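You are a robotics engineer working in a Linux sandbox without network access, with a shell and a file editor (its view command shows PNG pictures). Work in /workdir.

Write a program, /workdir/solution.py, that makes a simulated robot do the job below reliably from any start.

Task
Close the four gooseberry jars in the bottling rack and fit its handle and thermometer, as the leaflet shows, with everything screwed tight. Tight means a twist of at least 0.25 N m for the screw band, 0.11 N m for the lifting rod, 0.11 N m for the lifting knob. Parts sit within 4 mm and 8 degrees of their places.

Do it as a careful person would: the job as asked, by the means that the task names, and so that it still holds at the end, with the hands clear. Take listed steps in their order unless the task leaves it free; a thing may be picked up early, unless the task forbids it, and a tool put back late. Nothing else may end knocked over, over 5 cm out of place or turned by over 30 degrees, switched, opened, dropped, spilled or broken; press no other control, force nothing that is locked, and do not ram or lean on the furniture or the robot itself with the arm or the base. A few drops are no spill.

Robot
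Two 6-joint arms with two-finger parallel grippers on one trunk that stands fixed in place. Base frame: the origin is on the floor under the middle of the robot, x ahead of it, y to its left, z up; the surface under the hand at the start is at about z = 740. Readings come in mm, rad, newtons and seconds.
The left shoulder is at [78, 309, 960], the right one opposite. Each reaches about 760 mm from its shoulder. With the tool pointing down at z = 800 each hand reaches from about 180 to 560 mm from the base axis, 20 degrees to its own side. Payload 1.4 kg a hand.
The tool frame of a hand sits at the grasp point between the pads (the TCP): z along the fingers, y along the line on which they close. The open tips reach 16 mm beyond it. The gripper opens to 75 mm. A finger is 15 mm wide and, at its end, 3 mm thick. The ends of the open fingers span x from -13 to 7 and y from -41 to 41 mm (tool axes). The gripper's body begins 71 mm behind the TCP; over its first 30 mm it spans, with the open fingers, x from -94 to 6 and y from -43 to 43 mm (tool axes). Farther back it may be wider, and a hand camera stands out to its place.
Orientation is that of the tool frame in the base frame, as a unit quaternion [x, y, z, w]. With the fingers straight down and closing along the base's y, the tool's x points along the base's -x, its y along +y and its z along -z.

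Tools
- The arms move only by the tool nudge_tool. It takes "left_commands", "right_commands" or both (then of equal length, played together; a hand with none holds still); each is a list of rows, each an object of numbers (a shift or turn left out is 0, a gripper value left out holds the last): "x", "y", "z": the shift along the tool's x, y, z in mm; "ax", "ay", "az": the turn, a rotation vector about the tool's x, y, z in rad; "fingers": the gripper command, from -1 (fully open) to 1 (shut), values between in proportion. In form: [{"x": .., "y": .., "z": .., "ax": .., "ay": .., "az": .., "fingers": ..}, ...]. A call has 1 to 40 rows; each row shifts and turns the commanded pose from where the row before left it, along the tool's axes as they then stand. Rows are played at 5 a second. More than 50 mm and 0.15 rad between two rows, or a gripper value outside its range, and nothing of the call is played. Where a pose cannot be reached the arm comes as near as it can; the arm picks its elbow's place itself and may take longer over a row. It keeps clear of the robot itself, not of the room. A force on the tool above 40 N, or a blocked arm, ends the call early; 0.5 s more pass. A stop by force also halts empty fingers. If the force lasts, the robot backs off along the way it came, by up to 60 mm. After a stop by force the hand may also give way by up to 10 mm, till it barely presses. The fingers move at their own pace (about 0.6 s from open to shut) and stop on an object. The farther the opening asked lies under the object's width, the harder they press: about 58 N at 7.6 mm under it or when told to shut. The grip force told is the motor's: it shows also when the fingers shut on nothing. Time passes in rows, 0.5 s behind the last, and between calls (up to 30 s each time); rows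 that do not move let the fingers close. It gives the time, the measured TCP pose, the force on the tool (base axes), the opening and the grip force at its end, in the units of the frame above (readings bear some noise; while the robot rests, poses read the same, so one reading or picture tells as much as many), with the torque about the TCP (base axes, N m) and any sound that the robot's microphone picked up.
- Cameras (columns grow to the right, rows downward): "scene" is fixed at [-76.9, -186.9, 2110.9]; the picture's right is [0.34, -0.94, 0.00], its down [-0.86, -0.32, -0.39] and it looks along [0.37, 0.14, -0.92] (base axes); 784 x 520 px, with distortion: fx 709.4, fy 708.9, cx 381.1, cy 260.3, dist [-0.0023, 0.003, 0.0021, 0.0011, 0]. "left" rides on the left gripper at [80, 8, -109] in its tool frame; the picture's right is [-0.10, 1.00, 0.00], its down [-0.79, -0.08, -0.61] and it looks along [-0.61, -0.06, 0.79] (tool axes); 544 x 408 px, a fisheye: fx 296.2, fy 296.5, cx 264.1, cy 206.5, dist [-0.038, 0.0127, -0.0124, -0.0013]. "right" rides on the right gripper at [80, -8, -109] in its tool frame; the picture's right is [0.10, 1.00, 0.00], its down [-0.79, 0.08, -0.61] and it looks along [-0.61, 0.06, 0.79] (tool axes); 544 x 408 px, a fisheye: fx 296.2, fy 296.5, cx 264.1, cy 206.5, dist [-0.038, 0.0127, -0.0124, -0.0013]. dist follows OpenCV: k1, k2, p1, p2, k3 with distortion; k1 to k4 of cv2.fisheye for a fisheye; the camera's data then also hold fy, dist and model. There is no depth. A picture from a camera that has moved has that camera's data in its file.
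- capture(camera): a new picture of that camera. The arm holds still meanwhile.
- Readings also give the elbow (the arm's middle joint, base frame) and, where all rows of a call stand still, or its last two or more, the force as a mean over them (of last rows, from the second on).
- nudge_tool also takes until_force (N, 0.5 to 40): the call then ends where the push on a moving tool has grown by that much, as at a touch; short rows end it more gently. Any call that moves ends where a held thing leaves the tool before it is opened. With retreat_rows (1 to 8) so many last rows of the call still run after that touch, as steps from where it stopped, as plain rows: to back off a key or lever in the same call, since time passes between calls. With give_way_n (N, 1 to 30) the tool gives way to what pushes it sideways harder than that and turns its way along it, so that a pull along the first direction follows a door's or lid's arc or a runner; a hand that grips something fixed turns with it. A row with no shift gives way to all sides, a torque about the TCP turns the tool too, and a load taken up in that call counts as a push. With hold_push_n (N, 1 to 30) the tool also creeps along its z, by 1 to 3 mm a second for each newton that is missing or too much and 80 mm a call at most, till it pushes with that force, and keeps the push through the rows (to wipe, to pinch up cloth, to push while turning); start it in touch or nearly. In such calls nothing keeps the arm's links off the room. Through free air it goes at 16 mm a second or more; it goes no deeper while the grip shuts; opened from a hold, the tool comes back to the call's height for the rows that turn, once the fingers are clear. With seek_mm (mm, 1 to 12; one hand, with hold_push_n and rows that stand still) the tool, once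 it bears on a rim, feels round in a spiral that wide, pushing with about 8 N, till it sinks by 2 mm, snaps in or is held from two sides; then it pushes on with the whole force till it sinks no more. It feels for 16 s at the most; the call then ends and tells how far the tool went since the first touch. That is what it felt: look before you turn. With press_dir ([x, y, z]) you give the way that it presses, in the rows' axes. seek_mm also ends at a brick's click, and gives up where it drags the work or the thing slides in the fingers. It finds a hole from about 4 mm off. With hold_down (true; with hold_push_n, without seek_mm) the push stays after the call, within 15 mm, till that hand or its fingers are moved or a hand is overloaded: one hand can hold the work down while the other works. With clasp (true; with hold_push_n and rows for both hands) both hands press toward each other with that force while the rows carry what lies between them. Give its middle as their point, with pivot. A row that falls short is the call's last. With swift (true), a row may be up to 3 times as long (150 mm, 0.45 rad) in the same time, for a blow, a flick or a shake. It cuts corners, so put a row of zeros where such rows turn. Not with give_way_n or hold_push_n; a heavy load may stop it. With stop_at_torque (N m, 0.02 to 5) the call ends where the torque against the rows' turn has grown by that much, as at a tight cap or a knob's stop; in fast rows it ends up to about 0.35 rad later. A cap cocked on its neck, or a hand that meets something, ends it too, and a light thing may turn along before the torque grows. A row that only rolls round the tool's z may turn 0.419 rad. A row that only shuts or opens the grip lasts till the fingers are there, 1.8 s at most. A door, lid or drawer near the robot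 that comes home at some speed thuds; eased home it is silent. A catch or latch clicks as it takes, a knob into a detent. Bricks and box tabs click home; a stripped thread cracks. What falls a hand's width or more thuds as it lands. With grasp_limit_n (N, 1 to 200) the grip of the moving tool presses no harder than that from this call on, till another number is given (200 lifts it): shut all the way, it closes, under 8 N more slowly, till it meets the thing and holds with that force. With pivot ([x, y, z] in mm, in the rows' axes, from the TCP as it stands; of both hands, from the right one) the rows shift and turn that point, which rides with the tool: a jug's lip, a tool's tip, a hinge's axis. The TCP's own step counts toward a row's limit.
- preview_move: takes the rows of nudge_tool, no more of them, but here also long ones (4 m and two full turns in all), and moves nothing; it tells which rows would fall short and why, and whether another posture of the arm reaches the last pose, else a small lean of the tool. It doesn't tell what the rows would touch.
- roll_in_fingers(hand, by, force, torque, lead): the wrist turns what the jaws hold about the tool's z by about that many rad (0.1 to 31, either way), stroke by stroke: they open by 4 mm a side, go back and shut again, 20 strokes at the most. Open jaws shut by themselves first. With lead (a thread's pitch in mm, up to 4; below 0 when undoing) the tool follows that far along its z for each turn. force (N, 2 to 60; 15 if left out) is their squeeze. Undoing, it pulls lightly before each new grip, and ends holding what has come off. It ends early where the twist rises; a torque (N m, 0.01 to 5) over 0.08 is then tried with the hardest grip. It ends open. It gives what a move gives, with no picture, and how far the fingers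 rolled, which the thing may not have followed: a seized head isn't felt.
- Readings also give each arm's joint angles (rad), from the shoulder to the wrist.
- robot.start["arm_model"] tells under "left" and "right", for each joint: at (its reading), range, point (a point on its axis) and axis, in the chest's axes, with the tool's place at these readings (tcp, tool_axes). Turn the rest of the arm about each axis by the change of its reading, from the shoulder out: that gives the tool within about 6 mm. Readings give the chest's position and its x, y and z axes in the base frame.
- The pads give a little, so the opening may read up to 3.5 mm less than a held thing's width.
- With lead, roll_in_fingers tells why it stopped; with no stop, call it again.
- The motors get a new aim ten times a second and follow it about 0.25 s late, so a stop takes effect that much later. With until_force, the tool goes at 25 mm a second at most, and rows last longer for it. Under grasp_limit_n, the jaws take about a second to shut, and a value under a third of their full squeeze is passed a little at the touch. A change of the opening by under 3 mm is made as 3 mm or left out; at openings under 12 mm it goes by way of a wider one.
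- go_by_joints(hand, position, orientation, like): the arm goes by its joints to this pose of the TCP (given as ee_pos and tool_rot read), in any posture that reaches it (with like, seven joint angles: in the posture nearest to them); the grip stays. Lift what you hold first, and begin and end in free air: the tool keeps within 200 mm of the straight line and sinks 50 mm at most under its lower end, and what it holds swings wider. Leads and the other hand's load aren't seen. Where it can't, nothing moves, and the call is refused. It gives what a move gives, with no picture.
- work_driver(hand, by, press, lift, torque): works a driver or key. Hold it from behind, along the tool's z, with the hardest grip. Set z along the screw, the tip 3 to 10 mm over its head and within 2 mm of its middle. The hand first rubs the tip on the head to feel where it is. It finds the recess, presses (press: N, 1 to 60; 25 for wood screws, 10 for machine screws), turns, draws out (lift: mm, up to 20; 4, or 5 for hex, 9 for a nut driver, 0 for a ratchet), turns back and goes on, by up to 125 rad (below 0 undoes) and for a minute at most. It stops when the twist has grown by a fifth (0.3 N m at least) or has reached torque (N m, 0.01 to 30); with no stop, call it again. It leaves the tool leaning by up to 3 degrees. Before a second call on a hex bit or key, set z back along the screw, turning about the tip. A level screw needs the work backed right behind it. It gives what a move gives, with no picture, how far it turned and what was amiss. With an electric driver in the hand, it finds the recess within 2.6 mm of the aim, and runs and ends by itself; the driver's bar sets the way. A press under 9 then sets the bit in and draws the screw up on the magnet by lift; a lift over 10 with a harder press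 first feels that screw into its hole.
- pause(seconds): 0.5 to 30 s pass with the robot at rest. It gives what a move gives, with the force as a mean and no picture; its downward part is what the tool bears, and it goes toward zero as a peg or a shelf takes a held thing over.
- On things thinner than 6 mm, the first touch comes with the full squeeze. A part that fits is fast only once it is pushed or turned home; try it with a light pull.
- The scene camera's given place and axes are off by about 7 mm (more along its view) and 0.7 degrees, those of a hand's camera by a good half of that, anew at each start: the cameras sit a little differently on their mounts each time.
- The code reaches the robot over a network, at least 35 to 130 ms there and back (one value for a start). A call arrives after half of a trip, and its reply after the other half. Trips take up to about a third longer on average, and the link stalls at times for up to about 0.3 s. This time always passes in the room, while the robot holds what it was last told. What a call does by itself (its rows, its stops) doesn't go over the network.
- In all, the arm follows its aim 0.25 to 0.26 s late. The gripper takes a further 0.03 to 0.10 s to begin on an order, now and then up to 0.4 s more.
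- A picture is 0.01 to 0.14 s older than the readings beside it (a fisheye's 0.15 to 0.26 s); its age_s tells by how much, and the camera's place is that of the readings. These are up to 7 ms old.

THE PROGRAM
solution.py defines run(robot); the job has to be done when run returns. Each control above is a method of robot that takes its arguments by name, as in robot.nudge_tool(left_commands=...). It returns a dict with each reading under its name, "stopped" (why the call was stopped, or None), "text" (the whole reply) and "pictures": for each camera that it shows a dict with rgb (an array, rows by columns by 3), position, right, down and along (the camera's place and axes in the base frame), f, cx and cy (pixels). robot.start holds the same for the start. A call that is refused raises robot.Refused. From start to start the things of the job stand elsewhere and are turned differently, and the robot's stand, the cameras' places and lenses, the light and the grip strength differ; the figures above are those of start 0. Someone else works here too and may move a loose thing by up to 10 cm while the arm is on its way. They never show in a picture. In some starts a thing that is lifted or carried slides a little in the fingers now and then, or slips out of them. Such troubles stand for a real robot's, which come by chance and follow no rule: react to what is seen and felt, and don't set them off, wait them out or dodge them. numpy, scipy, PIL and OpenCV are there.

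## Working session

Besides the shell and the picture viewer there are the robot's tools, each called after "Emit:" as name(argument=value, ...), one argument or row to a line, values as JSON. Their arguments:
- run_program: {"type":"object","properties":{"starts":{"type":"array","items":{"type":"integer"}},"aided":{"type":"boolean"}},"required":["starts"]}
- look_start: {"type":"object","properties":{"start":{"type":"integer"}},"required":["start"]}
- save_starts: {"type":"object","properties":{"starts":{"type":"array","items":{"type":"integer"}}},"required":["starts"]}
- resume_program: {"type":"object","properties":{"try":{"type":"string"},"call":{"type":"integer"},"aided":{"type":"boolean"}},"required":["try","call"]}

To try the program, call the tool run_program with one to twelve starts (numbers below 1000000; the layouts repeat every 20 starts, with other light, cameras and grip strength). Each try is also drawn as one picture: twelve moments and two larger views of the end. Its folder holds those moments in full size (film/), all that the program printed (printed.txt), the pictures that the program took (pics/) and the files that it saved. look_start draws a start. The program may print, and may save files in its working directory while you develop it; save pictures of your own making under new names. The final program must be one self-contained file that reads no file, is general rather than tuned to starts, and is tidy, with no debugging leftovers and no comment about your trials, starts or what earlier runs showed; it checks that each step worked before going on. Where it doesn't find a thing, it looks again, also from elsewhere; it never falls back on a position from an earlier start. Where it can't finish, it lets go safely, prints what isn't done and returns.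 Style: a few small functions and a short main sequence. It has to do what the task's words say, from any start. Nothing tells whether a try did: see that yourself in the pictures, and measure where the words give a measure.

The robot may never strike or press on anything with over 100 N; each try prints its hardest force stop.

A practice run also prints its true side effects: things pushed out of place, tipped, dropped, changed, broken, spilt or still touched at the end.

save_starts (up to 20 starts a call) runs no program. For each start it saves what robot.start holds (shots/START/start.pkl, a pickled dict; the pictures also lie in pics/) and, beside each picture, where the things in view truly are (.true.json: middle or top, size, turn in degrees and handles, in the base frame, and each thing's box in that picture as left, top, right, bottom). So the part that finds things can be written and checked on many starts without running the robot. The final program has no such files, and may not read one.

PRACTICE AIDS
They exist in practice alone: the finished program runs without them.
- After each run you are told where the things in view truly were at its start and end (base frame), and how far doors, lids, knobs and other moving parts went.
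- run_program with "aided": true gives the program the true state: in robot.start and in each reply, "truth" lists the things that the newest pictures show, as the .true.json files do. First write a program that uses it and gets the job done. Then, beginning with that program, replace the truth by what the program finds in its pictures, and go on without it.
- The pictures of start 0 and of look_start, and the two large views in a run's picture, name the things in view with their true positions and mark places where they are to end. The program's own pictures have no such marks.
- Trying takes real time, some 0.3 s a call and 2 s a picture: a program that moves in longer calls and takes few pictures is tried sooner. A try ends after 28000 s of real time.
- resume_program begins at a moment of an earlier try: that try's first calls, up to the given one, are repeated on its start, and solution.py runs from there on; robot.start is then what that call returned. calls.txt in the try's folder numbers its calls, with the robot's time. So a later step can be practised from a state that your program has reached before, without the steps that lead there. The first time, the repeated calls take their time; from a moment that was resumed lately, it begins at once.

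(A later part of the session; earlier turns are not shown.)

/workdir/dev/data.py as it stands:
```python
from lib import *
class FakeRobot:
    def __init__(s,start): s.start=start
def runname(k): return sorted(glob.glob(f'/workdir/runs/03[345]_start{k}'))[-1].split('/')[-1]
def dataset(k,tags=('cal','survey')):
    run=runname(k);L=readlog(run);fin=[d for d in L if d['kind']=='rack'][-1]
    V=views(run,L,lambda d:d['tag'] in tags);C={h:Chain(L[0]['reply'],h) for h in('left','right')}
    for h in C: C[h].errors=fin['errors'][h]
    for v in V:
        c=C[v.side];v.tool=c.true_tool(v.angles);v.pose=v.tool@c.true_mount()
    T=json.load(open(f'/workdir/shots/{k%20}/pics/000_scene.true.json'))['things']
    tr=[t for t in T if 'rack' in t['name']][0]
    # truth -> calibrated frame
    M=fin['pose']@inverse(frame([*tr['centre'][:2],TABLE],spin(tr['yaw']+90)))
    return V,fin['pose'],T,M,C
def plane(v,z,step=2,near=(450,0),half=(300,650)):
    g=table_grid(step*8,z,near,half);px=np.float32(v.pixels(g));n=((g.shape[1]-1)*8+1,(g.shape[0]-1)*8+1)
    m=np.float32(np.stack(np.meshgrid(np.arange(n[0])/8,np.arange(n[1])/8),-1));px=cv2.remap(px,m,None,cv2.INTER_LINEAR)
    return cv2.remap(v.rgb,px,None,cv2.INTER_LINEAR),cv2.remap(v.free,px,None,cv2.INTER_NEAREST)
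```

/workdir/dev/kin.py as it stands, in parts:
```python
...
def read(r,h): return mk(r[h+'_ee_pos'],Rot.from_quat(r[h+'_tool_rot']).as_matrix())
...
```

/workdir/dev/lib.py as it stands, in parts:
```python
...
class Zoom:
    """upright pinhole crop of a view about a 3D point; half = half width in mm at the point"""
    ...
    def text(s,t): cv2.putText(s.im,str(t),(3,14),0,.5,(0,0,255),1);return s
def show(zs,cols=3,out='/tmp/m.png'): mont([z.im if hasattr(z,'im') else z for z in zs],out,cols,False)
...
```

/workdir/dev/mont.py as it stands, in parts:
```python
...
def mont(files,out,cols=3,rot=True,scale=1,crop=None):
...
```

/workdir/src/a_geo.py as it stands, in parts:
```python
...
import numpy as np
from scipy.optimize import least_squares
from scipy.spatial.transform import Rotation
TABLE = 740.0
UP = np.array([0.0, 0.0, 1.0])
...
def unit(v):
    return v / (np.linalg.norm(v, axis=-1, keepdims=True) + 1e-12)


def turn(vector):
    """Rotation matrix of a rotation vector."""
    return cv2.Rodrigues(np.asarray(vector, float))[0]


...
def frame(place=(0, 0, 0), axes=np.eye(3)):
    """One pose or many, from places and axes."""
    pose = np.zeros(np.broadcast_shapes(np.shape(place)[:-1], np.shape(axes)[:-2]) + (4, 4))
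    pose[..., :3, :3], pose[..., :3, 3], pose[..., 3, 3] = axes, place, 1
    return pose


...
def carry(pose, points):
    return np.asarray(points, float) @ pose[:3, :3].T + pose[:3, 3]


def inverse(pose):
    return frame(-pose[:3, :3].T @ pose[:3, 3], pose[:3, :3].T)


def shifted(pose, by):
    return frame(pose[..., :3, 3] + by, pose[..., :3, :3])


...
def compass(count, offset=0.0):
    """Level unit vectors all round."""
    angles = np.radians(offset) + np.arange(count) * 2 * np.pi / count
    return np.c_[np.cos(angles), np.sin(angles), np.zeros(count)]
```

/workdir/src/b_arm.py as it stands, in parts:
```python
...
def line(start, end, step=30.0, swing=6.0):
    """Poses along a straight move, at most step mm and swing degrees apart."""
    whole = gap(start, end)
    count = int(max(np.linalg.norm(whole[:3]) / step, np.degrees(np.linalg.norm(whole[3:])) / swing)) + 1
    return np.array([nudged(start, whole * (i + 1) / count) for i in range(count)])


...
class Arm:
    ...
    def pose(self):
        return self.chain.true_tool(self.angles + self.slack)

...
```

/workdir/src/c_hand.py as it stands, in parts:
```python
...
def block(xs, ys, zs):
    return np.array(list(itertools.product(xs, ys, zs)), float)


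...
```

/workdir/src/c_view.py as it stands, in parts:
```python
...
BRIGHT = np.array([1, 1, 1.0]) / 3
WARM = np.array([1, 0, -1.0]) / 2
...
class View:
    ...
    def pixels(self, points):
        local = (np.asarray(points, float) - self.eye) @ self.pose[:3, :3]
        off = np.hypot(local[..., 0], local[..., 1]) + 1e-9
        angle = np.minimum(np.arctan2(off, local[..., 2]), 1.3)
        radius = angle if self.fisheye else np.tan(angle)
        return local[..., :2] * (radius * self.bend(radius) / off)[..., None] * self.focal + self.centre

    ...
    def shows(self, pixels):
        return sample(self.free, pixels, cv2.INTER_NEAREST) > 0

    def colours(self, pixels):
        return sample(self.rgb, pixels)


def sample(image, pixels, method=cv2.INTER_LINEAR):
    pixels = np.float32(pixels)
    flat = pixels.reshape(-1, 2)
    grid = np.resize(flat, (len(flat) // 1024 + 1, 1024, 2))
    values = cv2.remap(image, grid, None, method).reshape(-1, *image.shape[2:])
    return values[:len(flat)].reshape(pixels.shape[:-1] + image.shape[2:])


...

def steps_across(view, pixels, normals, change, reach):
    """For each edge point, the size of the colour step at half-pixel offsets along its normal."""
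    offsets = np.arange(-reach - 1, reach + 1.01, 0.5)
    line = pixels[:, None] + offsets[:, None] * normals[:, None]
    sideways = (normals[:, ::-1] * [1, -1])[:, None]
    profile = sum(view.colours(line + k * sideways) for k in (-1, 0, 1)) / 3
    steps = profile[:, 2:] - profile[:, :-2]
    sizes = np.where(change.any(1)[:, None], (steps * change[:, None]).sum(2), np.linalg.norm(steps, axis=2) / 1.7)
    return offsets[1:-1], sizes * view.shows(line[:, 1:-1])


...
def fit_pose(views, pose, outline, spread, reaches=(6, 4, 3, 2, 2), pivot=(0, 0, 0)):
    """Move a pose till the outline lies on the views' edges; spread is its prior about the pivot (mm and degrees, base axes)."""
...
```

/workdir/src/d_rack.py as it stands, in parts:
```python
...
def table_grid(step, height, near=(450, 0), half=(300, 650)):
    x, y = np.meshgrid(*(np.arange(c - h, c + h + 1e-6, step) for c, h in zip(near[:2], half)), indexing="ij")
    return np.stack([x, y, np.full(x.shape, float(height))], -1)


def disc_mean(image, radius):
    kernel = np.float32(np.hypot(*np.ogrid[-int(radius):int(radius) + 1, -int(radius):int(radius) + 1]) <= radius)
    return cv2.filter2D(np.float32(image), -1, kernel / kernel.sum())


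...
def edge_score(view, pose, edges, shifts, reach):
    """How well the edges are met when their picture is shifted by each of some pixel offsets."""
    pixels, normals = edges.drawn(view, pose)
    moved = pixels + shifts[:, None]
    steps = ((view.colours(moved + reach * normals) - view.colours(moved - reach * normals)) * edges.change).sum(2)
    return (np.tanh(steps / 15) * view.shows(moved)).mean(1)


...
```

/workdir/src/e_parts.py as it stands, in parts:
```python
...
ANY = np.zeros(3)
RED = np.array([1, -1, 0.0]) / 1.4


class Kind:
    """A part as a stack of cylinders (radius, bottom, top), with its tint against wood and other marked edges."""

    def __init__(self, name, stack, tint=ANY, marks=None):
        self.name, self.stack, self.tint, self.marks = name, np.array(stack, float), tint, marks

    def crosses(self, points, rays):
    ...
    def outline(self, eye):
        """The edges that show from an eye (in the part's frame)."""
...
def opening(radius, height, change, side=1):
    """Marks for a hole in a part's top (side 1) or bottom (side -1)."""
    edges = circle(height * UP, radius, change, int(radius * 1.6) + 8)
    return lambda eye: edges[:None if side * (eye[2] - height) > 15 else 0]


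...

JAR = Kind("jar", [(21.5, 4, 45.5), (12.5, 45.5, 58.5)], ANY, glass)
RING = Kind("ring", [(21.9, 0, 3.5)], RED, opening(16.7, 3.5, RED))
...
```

View /tmp/m.png

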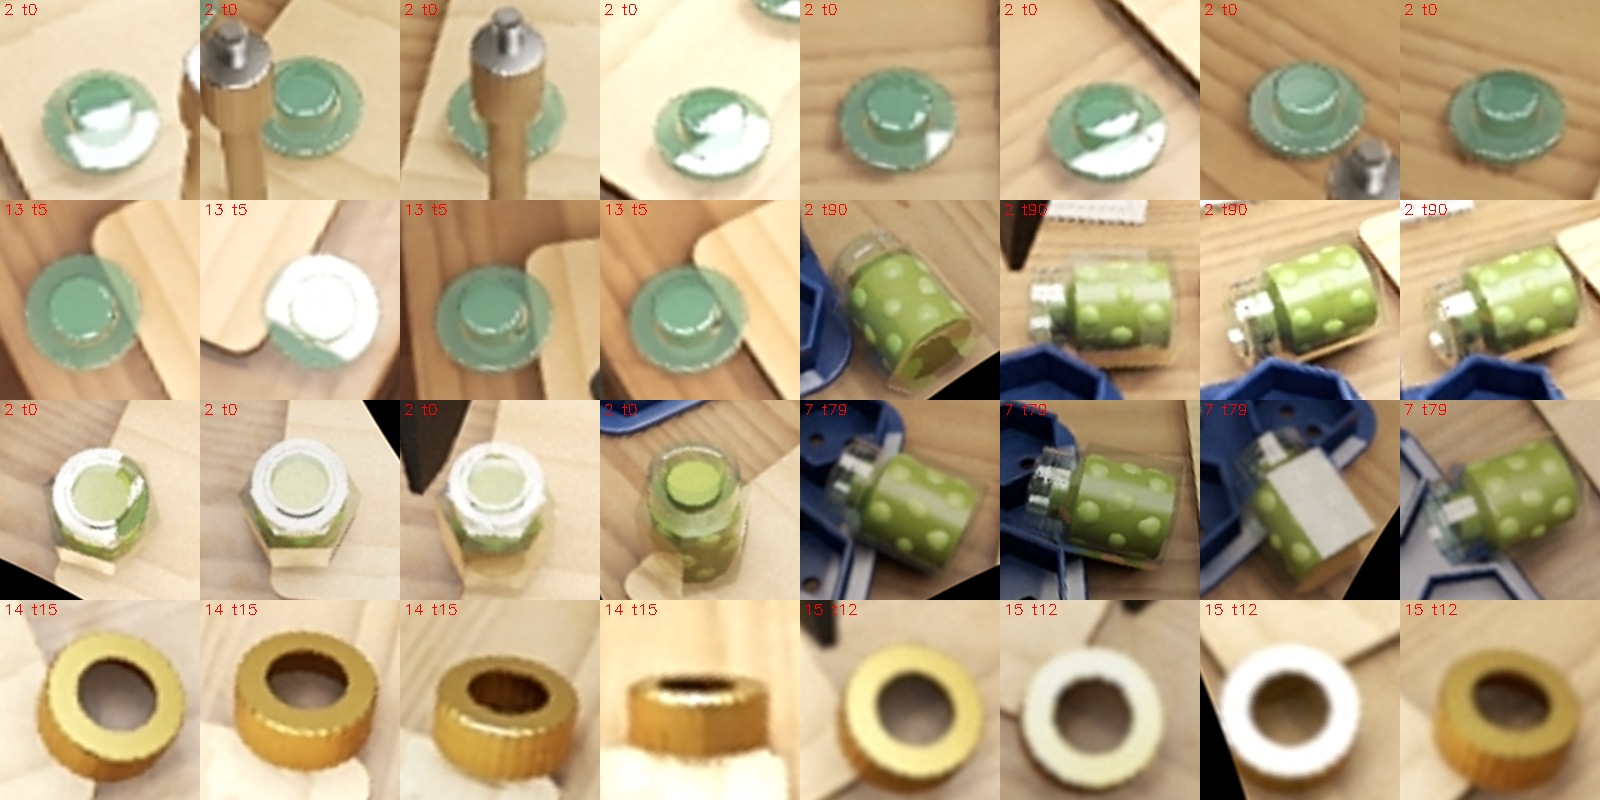

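```bash
cd /workdir && cat >> dev/data.py <<'E'
def best(V,P,n,r=30):
    c=[v for v in V if v.shows(v.pixels(P+np.r_[compass(6)*r,[[0,0,0]]])).all()]
    return sorted(c,key=lambda v:np.linalg.norm(v.eye-P))[:n]
def generatrix(v,T,rs,zs):
    out=compass(48);R,Z=np.meshgrid(rs,zs);P=R[...,None,None]*out+Z[...,None,None]*UP
    px=v.pixels(carry(T,P));t=unit(v.pixels(carry(T,P+.2*np.cross(UP,out)))-px);n=t[...,::-1]*[1,-1]
    s=np.linalg.norm(v.colours(px+.5*n)-v.colours(px-.5*n),axis=-1);return (np.tanh(s/15)*v.shows(px)).mean(-1)
def showgen(G,rs,zs,k=12):
    im=cv2.applyColorMap(np.uint8(255*(G-G.min())/np.ptp(G)),cv2.COLORMAP_TURBO)[::-1];st=rs[1]-rs[0]
    im=cv2.resize(im,None,fx=k*st,fy=k*st,interpolation=cv2.INTER_CUBIC)
    for r in range(0,40,5): x=int((r-rs[0]+st/2)*k);cv2.line(im,(x,0),(x,2000),(0,0,0),1);cv2.putText(im,str(r),(x,10),0,.4,(255,255,255))
    for z in range(-5,150,5): y=int((zs[-1]-z+st/2)*k);cv2.line(im,(0,y),(2000,y),(0,0,0),1);cv2.putText(im,str(z),(0,y),0,.4,(255,255,255))
    return im
E
cat > /tmp/a.py <<'E'
import sys;sys.path.insert(0,'/workdir/dev')
from data import *
rs=np.arange(5,30,.25);zs=np.arange(-3,28,.25);G={'lid':0,'band':0,'ring':0};K={'lid':LID,'band':BAND,'ring':RING}
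for k in (0,2,5,8,10,13,14,16,19):
    V,rack,T,M,C=dataset(k)
    for t in T:
        for n in G:
            if t['name'].endswith(n) and t['tilt']==0:
                P=carry(M,t['centre']);vs=best(V,P,7)
                if np.linalg.norm(vs[2].eye-P)>400: continue
                f=fit_pose(vs,frame([*P[:2],t['foot_top_z'][0]]),K[n].outline,[4,4,4,.1,.1,.1]);
                if n=='lid':print(k,(f.pose[:3,3]-[*P[:2],t['foot_top_z'][0]]).round(1),round(f.share,2),end=' | ')
                for v in vs:
                    g=fit_pose([v],f.pose,K[n].outline,[1,1,.1,.1,.1,.1],(3,2,2));G[n]=G[n]+generatrix(v,g.pose,rs,zs)
show([showgen(g,rs,zs,18) for g in G.values()],3)
E
time python /tmp/a.py
```

```text
0 [2.8 0.1 0.1] 0.42 | 0 [ 2.1  0.  -1.1] 0.4 | 2 [-0.3 -1.2 -0.2] 0.29 | 2 [ 0.2 -0.7 -0.9] 0.45 | 5 [-0.2 -0.5 -3.1] 0.5 | 5 [-0.6 -1.1 -2.5] 0.45 | 8 [-1.   0.8 -2.7] 0.59 | 8 [-0.3  0.4 -2.1] 0.54 | 8 [ 0.3  0.2 -4.4] 0.56 | 10 [ 1.6  0.5 -6.5] 0.62 | 10 [ 2.8  0.1 -7.5] 0.66 | 13 [-2.   0.4 -4.9] 0.48 | 13 [-2.1  1.2 -2.3] 0.39 | 14 [ 0.2 -1.5 -0.6] 0.46 | 16 [ 1.  -1.1 -0.8] 0.45 | 19 [-1.3  1.2 -3.5] 0.42 | 19 [-0.9  1.7 -5.3] 0.58 | 19 [-0.4  1.  -4.9] 0.59 | 19 [-1.5  2.5 -5.3] 0.52 | 
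real	0m49.445s
user	0m47.799s
sys	0m1.612s
```

View /tmp/m.png

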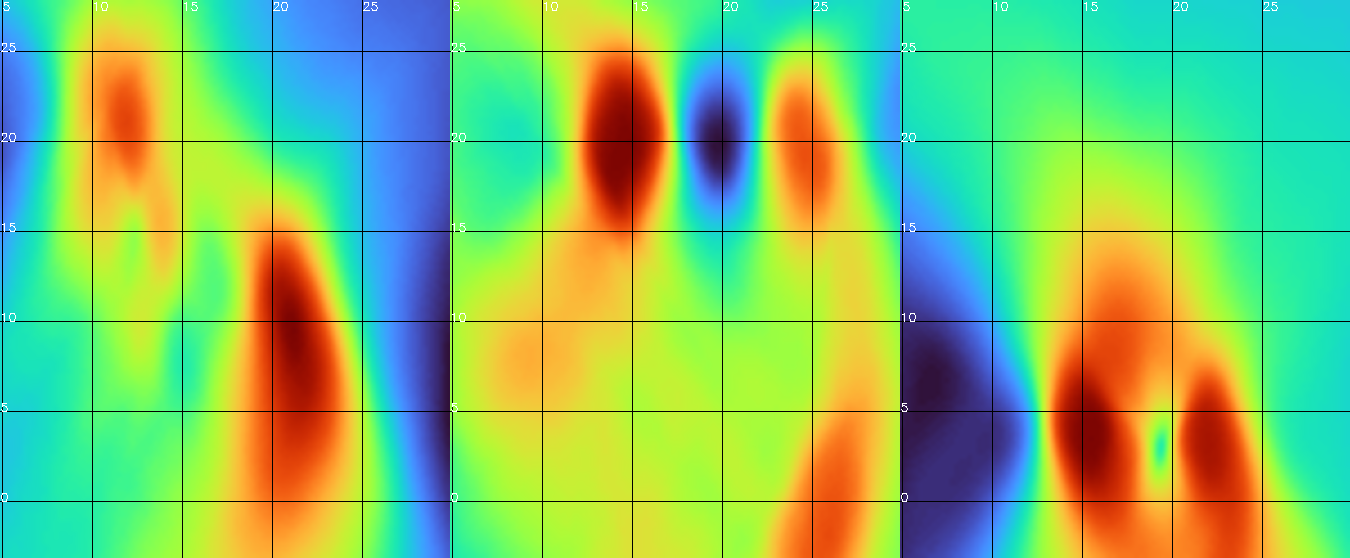

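```bash
cd /workdir && cat > /tmp/a.py <<'E'
import sys;sys.path.insert(0,'/workdir/dev')
from data import *
def relief(views,height,step=3):
    grid=table_grid(step,height,(470,0),(290,660));total=weight=1e-9
    for v in views:
        px=v.pixels(grid);free=np.float32(v.shows(px))[...,None];col=np.log(v.colours(px)+20)*free
        around=cv2.blur(col,(33,33))/(cv2.blur(free,(33,33))[...,None]+1e-6)
        w=free*(300/np.linalg.norm(grid-v.eye,axis=2,keepdims=True))**4
        total=total+w*(col-around);weight=weight+w
    return grid,total/(weight+.05)
ims=[]
for k in (2,6,11):
    V,rack,T,M,C=dataset(k)
    for h in(758,858):
        t=time.time();g,c=relief(V,h);print(time.time()-t)
        ims.append(np.uint8(np.clip(128+c*250,0,255))[::-1,::-1,::-1])
mont(ims,'/tmp/m.png',2,False,1.9)
E
time python /tmp/a.py
```

```text
0.2412409782409668
0.2196805477142334
0.21013545989990234
0.21432995796203613
0.2115941047668457
0.21448659896850586
real	0m2.790s
user	0m2.612s
sys	0m0.164s
```

View /tmp/m.png

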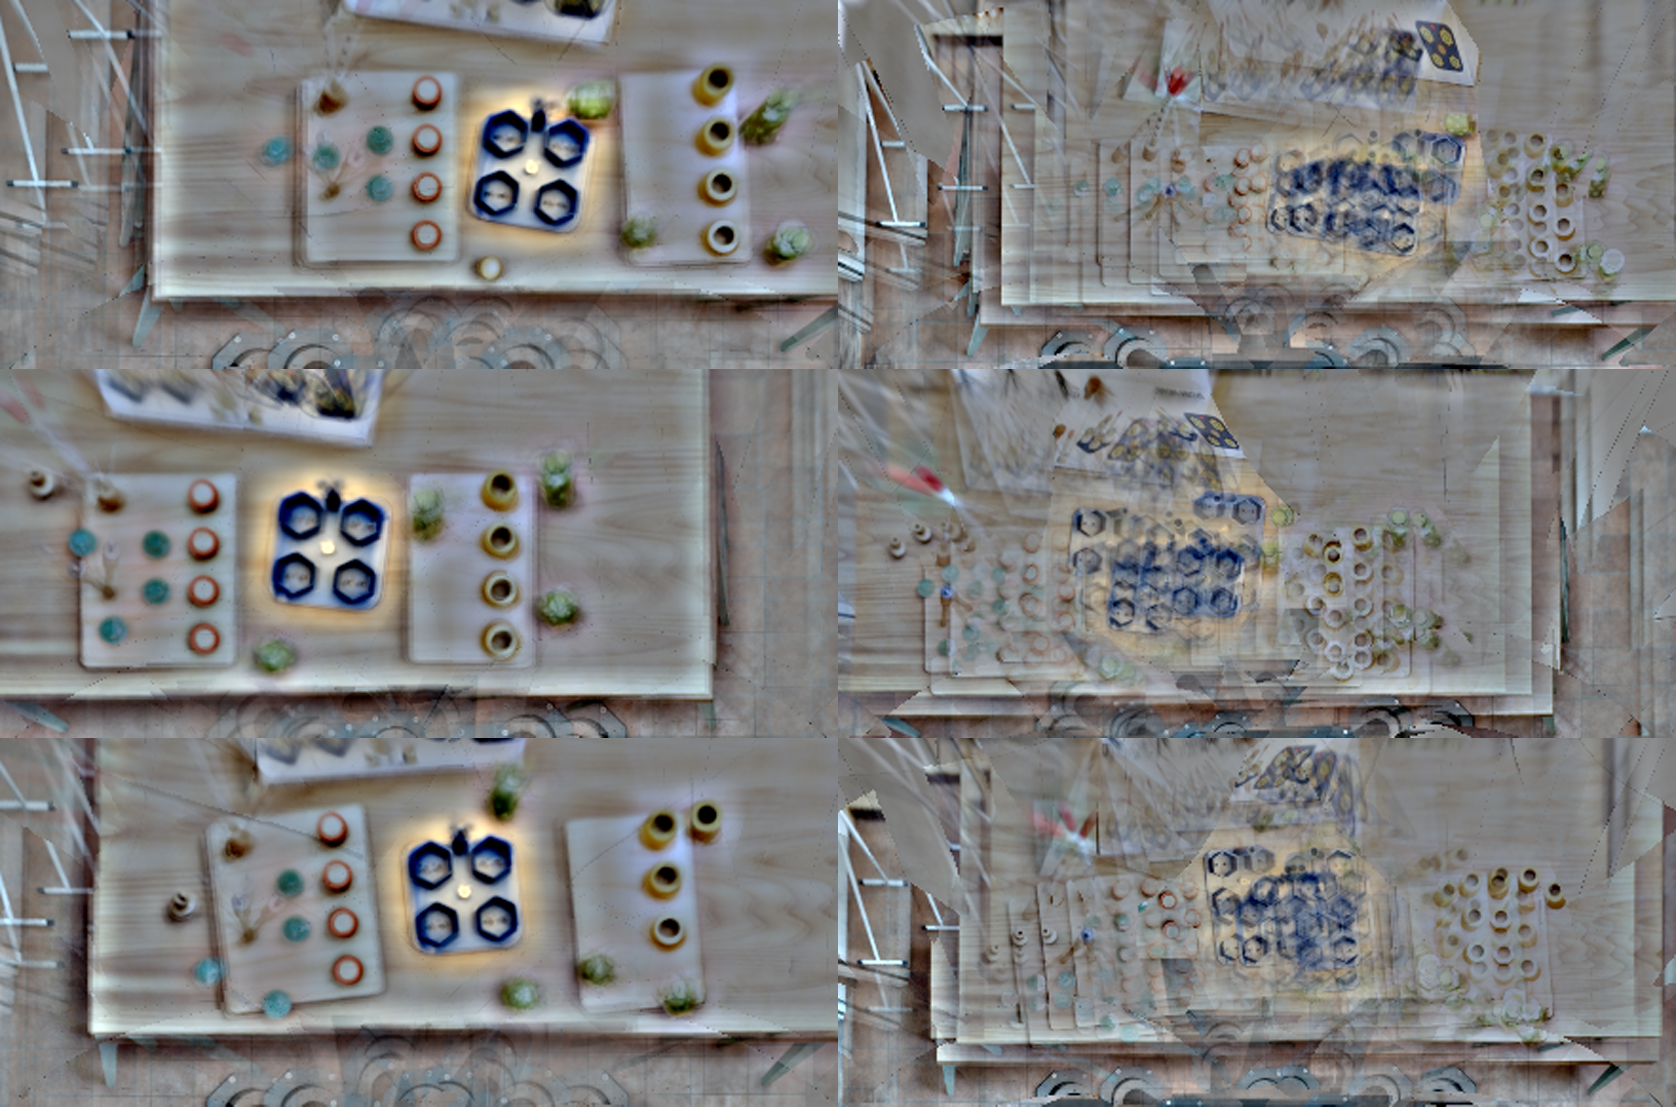

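```bash
cd /workdir && cat > /tmp/a.py <<'E'
import sys;sys.path.insert(0,'/workdir/dev')
from data import *
zs=[]
def xy(px,py,r): return np.array([760-(py-r*369)/1.9*3, 660-px/1.9*3+0.])
for k,P in((2,[*xy(489,268,0),760]),(6,[*xy(40,485,1),760]),(11,[*xy(180,905,2),760])):
    V,rack,T,M,C=dataset(k);P=np.array(P);print(P)
    for v in best(V,P,6): zs.append(Zoom(v,P,32,260).text(k))
V,rack,T,M,C=dataset(2);P=np.array([437,131,825.])
for v in best(V,P,6): zs.append(Zoom(v,P,75,260).text(k))
show(zs,6)
E
time python /tmp/a.py
```

```text
[ 336.84 -112.11  760.  ]
[576.84 596.84 760.  ]
[496.32 375.79 760.  ]
real	0m1.996s
user	0m1.846s
sys	0m0.148s
```

View /tmp/m.png

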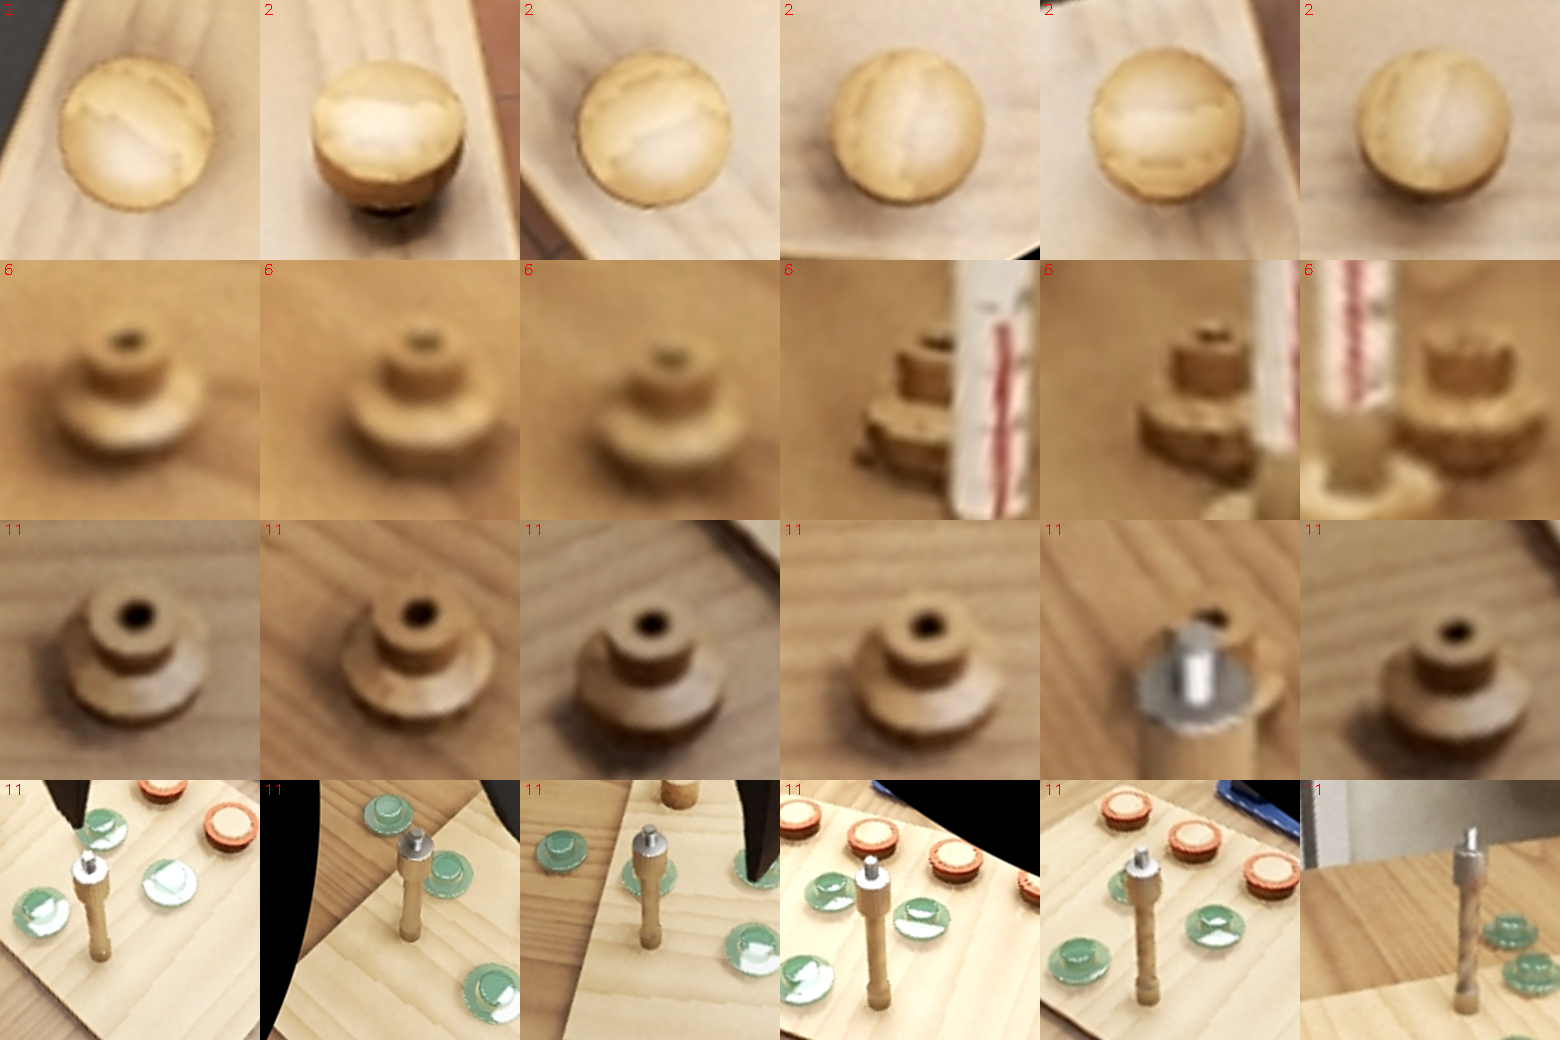

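```bash
cd /workdir && python - <<'E'
import re
s=open('src/e_parts.py').read()
s=s[:s.index('JAR = Kind')]
s=s.replace('''    def __init__(self, name, stack, tint=ANY, marks=None):
        self.name, self.stack, self.tint, self.marks = name, np.array(stack, float), tint, marks
''','''    def __init__(self, name, stack, **traits):
        self.name, self.stack = name, np.array(stack, float)
        self.tint, self.marks, self.bulk = ANY, None, self.stack
        vars(self).update(traits)
        self.hull = np.vstack([radius * compass(12) + z * UP for radius, *ends in self.bulk for z in ends])
''')
s+='''JAR = Kind("jar", [(21.5, 4, 45.5), (12.5, 45.5, 58.5)], tint=-RED, marks=glass, bulk=[(28, 0, 48), (21.5, 48, 73)],
           count=4, blob=(30, 20, GREEN), leans=(0, 18, 85))
RING = Kind("ring", [(21.9, 0, 3.5)], tint=RED, marks=opening(16.7, 3.5, RED), count=4, blob=(10, 22, RED), leans=(0,))
LID = Kind("lid", [(21.0, 7, 11), (11.8, 11, 22)], tint=-RED, bulk=[(12.5, 0, 7), (21.5, 7, 11), (12, 11, 22)],
           count=4, blob=(12, 19, -RED), leans=(0, 25, 180))
BAND = Kind("band", [(25.5, 0, 19.5)], marks=opening(14.7, 20.5, BRIGHT), count=4, blob=(15, 24, BROWN), leans=(0, 15))
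THERMOMETER = Kind("thermometer", [(6.5, 0, 123), (8.5, 123, 143)], count=1, blob=(133, 8, RED), leans=(0,))
ROD = Kind("rod", [(8, 0, 14), (6, 14, 87), (10, 87, 109), (3.8, 109, 121)], count=1, blob=(112, 8, -WARM), leans=(0,))
KNOB = Kind("knob", [(10.5, 0, 16), (18.2, 16, 26)], marks=opening(4.2, 0, BRIGHT, -1),
            bulk=[(10.5, 0, 15), (18.4, 15, 26), (9, 26, 32)], count=1, blob=(18, 17, BROWN), leans=(0, 180))
KINDS = (RING, LID, JAR, BAND, THERMOMETER, ROD, KNOB)
'''
s=s.replace("RED = np.array([1, -1, 0.0]) / 1.4\n","RED = np.array([1, -1, 0.0]) / 1.4\nGREEN = np.array([-0.7, 1, -0.4])\nBROWN = np.array([0.3, 0, -1.0])\n")
open('src/e_parts.py','w').write(s)
s=open('src/d_rack.py').read()
s=s.replace('''    steps = ((view.colours(moved + reach * normals) - view.colours(moved - reach * normals)) * edges.change).sum(2)
    return (np.tanh(steps / 15) * view.shows(moved)).mean(1)''','''    steps = step_sizes(view.colours(moved + reach * normals) - view.colours(moved - reach * normals), edges.change)
    return (np.tanh(steps / 15) * view.shows(moved)).mean(1)''')
open('src/d_rack.py','w').write(s)
s=open('src/c_view.py').read()
s=s.replace('''def steps_across(''','''def step_sizes(steps, change):
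    """How much of the expected change there is in some steps of colour."""
    return np.where(change.any(-1), np.einsum("...i,...i", steps, change), np.sqrt(np.einsum("...i,...i", steps, steps) / 3))


def steps_across(''')
s=s.replace('''    steps = profile[:, 2:] - profile[:, :-2]
    sizes = np.where(change.any(1)[:, None], (steps * change[:, None]).sum(2), np.linalg.norm(steps, axis=2) / 1.7)
''','''    sizes = step_sizes(profile[:, 2:] - profile[:, :-2], change[:, None])
''')
open('src/c_view.py','w').write(s)
E
cat > src/f_find.py <<'E'


# ---------------------------------------------------------------- finding the parts

def contrast(views, grid):
    """How the colours on a level plane differ from their surroundings, as a mean over the views."""
    total, weight = 0, 0.05
    for view in views:
        pixels = view.pixels(grid)
        free = np.float32(view.shows(pixels))[..., None]
        colours = np.log(view.colours(pixels) + 20)
        around = cv2.blur(colours * free, (33, 33)) / (cv2.blur(free, (33, 33))[..., None] + 1e-6)
        trust = free * (300 / np.linalg.norm(grid - view.eye, axis=2, keepdims=True)) ** 4
        total, weight = total + trust * (colours - around), weight + trust
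    return total / weight


def blobs(views, height, radius, colour, allowed):
    """Places where a patch of this size and colour shows at this height, the plainest first."""
    grid = table_grid(3, height, (470, 0), (290, 680))
    image = contrast(views, grid) @ colour
    score = disc_mean(image, radius / 3) - disc_mean(image, radius / 3 + 5)
    peaks = (score == maximum_filter(score, 9)) & allowed(grid)
    order = np.argsort(-score[peaks])
    return grid[peaks][order], score[peaks][order]


def nearest_views(views, place, count):
    around = place + 25 * compass(6)
    showing = [view for view in views if view.shows(view.pixels(around)).sum() > 4]
    return sorted(showing, key=lambda view: np.linalg.norm(view.eye - place))[:count]


def slide(views, kind, pose, shifts):
    """How well the views show a part at a pose, for each of some shifts; a view may be 2 mm out."""
    total = 0
    for view in views:
        edges = kind.outline(carry(inverse(pose), view.eye))[::2]
        middle = carry(pose, edges.points.mean(0))
        pitch = max(view.focal[0] / np.linalg.norm(middle - view.eye), 0.8)
        moves = (view.pixels(middle + shifts) - view.pixels(middle)) / pitch
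        half = np.ceil(np.abs(moves).max(0)) + 2
        grid = table_grid(1, 0, (0, 0), half)[..., :2]
        scores = edge_score(view, pose, edges, pitch * grid.reshape(-1, 2), pitch).reshape(grid.shape[:2])
        scores -= cv2.blur(scores, (11, 11))
        total = total + sample(np.float32(maximum_filter(scores, 4)), (moves + half)[:, ::-1])
    return total / max(len(views), 1)


def attitudes(lean):
    """Ways to stand or lie with this lean."""
    return [turn(np.radians(lean) * axis) for axis in compass(1 if lean % 180 == 0 else 12 if 45 < lean < 135 else 6)]


def resting(kind, axes, place, level):
    """The part's pose with its blob over a place and its lowest point on a level."""
    pose = frame(place - axes @ (kind.blob[0] * UP), axes)
    return shifted(pose, (level - carry(pose, kind.hull)[:, 2].min()) * UP)


SHIFTS = block(np.arange(-10, 11, 2), np.arange(-10, 11, 2), np.arange(-14, 15, 2))


def match(views, kind, place, leans):
    """The best score and pose of a part near a place."""
    views = nearest_views(views, place, 6)
    trials = []
    for axes in (axes for lean in leans for axes in attitudes(lean)):
        pose = resting(kind, axes, place, TABLE + 8)
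        scores = slide(views, kind, pose, SHIFTS) + np.zeros(len(SHIFTS))
        trials.append((scores.max(), shifted(pose, SHIFTS[scores.argmax()])))
    return max(trials, key=lambda trial: trial[0])
E
sed -i 's/^from scipy.optimize/from scipy.ndimage import maximum_filter\nfrom scipy.optimize/' src/a_geo.py
cat > /tmp/a.py <<'E'
import sys;sys.path.insert(0,'/workdir/dev')
from data import *
for k in map(int,sys.argv[1:]):
    V,rack,T,M,C=dataset(k);t0=time.time()
    def allowed(g): return np.abs(carry(inverse(rack),g)[...,:2]).max(-1)>95
    for kind in KINDS:
        P,S=blobs(V,TABLE+8+kind.blob[0],*kind.blob[1:],allowed);out=[]
        for p,s in list(zip(P,S))[:kind.count+(4 if kind is not KNOB else 16)]:
            sc,pose=match(V,kind,p,kind.leans)
            near=[t['name'].split()[-1][:4] for t in T if np.hypot(*(carry(M,t['centre'])-p)[:2])<28]
            if kind is KNOB and near: continue
            out.append(f"{near[0] if near else f'({p[0]:.0f},{p[1]:.0f})'}:{100*s:.0f}/{100*sc:.0f}")
        print(k,kind.name[:4],' '.join(out))
    print(time.time()-t0)
E
python /tmp/a.py 2 6 > /tmp/o1 & python /tmp/a.py 11 15; wait; cat /tmp/o1
```

```text
11 ring ring:5/50 ring:5/43 ring:5/50 (624,-107):5/6 ther:4/5 (615,-32):4/6 (597,-443):4/7 (498,679):4/3
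11 lid lid:9/20 lid:9/19 lid:8/24 lid:8/21 (579,106):4/11 (432,91):4/9 (504,97):4/10 jar:4/8
11 jar (636,-134):6/5 lid:6/5 jar:5/10 jar:5/7 lid:5/5 jar:5/12 jar:4/7 lid:4/5
11 band (612,-377):24/35 (531,-383):24/33 band:23/31 jar:20/14 band:18/32 jar:17/11 (759,-110):16/14 ther:15/11
11 ther ther:33/20 ring:9/6 (570,298):8/7 (498,520):7/12 (516,151):7/5
11 rod (450,265):9/27 (231,487):8/6 (408,598):8/10 (495,178):8/5 (531,-404):7/7
11 knob (540,-389):42/13 (621,-383):42/10 (759,-98):28/16 (759,-131):22/14 (591,127):22/12 (594,-443):19/8 (270,460):16/7 (588,-362):15/10 (759,-35):15/13
12.284697532653809
15 ring ring:6/50 ther:5/9 (759,511):5/5 (609,19):5/6 (759,442):5/8 ring:4/48 ring:4/22 (621,76):4/6
15 lid lid:7/22 lid:7/28 lid:6/19 lid:6/29 (567,235):5/13 (492,229):5/10 (420,229):5/12 jar:4/10
15 jar jar:7/9 jar:7/6 jar:5/6 lid:5/6 jar:5/6 jar:5/7 lid:5/7 lid:4/6
15 band (759,40):25/13 (759,64):25/14 (615,-230):25/27 jar:22/9 (534,-230):22/29 band:19/26 jar:17/10 ther:17/13
15 ther ther:41/19 lid:8/6 (225,520):7/5 (489,403):7/7 (405,316):7/5
15 rod ther:12/15 (573,-86):10/6 (447,406):9/25 (519,679):9/4 (411,-29):8/5
15 knob (624,-233):40/11 (546,-236):39/13 (759,76):29/15 (756,31):21/16 (525,-323):18/9 (276,-350):18/7 (333,-284):15/9 (444,409):15/8 (282,-518):15/8 (276,-419):14/10
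12.24336290359497
2 ring ring:6/55 (588,-218):5/9 ther:5/7 ring:4/54 (558,-287):4/5 ring:4/55 ring:4/52 (543,-80):4/6
2 lid lid:9/22 lid:7/19 lid:7/25 lid:6/15 (573,-38):5/12 (498,-38):5/10 (426,-35):4/12 jar:4/9
2 jar lid:7/6 jar:6/9 (549,-518):6/8 lid:5/6 lid:4/7 lid:4/6 jar:4/10 jar:4/7
2 band (633,-470):29/34 (540,-464):24/33 (552,-530):22/17 band:20/33 ther:19/11 (351,-557):19/11 ring:17/12 (759,-233):16/13
2 ther ther:29/18 (558,589):10/5 (321,463):8/12 (477,37):7/6 (375,-647):6/6
2 rod ther:11/10 (507,-455):9/7 (534,-320):9/5 ther:8/12 (408,568):8/11
2 knob (630,-470):49/13 (549,-470):41/12 (351,-557):25/11 (759,-173):21/15 (522,-446):19/9 (597,-443):19/10 (744,-230):18/17 (738,-269):17/16 (444,-446):17/8 (279,-500):15/8
11.17039704322815
6 ring ring:5/40 ring:5/44 (570,106):5/6 ring:4/49 ring:4/45 ther:4/7 (450,250):4/6 (180,601):4/3
6 lid lid:11/25 lid:9/26 lid:9/24 lid:9/23 (519,313):5/10 jar:4/9 (447,313):4/10 jar:4/9
6 jar lid:7/5 lid:7/5 lid:7/6 jar:7/9 lid:6/6 jar:6/9 jar:5/10 jar:5/7
6 band (564,-122):21/33 (486,-122):21/32 band:18/34 (696,115):17/11 (552,-224):17/12 ther:16/13 band:16/26 jar:15/12
6 ther ther:36/22 (180,562):9/8 (198,-323):7/3 (642,322):7/7 (201,538):6/7
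6 rod ther:14/16 (408,487):12/19 (459,31):10/6 (552,1):9/6 (390,226):9/6
6 knob (492,-131):35/17 (576,-131):34/11 (687,109):22/14 (534,328):21/10 (693,145):20/13 (552,-221):19/11 (231,-233):16/8 (543,-113):16/9 (237,100):15/6 (366,-245):14/10 (231,-296):14/8 (402,490):13/9
11.845848560333252
```

```bash
cd /workdir && cat > /tmp/a.py <<'E'
import sys;sys.path.insert(0,'/workdir/dev')
from data import *
ST=1.5
def grain(views,height):
    grid=table_grid(ST,height,(470,0),(290,680));total=0;weight=.3
    for v in views:
        px=v.pixels(grid);free=cv2.erode(np.float32(v.shows(px)),None,iterations=2);col=np.log(v.colours(px)+20)
        gx=cv2.Sobel(col,-1,0,1)/8;gy=cv2.Sobel(col,-1,1,0)/8
        a=((gx*gx-gy*gy)+2j*gx*gy).sum(2);a=a/(np.abs(a)+.025**2*3)
        w=free*(300/np.linalg.norm(grid-v.eye,axis=2))**3
        total=total+w*a;weight=weight+w
    return grid,total/weight
def ringresp(a,r):
    x,y=np.mgrid[-20:21,-20:21]*ST;d=np.hypot(x,y)+1e-6;k=np.exp(-.5*((d-r)/1.5)**2);k=k/k.sum()*((x+1j*y)/d)**2
    return cv2.filter2D(a.real,-1,k.real)+cv2.filter2D(a.imag,-1,k.imag)
ims=[]
for k in (2,6,11):
    V,rack,T,M,C=dataset(k);t=time.time()
    A={h:grain(V,h)[1] for h in(752,760,768,776)};print(time.time()-t)
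    up=np.max([ringresp(A[h],18.2) for h in(760,768)],0)
    dn=np.max([(ringresp(A[752],18.2)+ringresp(A[768],10.5)+ringresp(A[768],4.2))/2,(ringresp(A[760],18.2)+ringresp(A[776],10.5)+ringresp(A[776],4.2))/2],0)
    for c in(up,dn): ims.append(cv2.applyColorMap(np.uint8(np.clip(c*500,0,255))[::-1,::-1],cv2.COLORMAP_TURBO))
mont(ims,'/tmp/m.png',2,False,.95)
E
time python /tmp/a.py
```

```text
5.144995927810669
4.844107389450073
5.017316818237305
real	0m17.100s
user	0m16.743s
sys	0m0.348s
```

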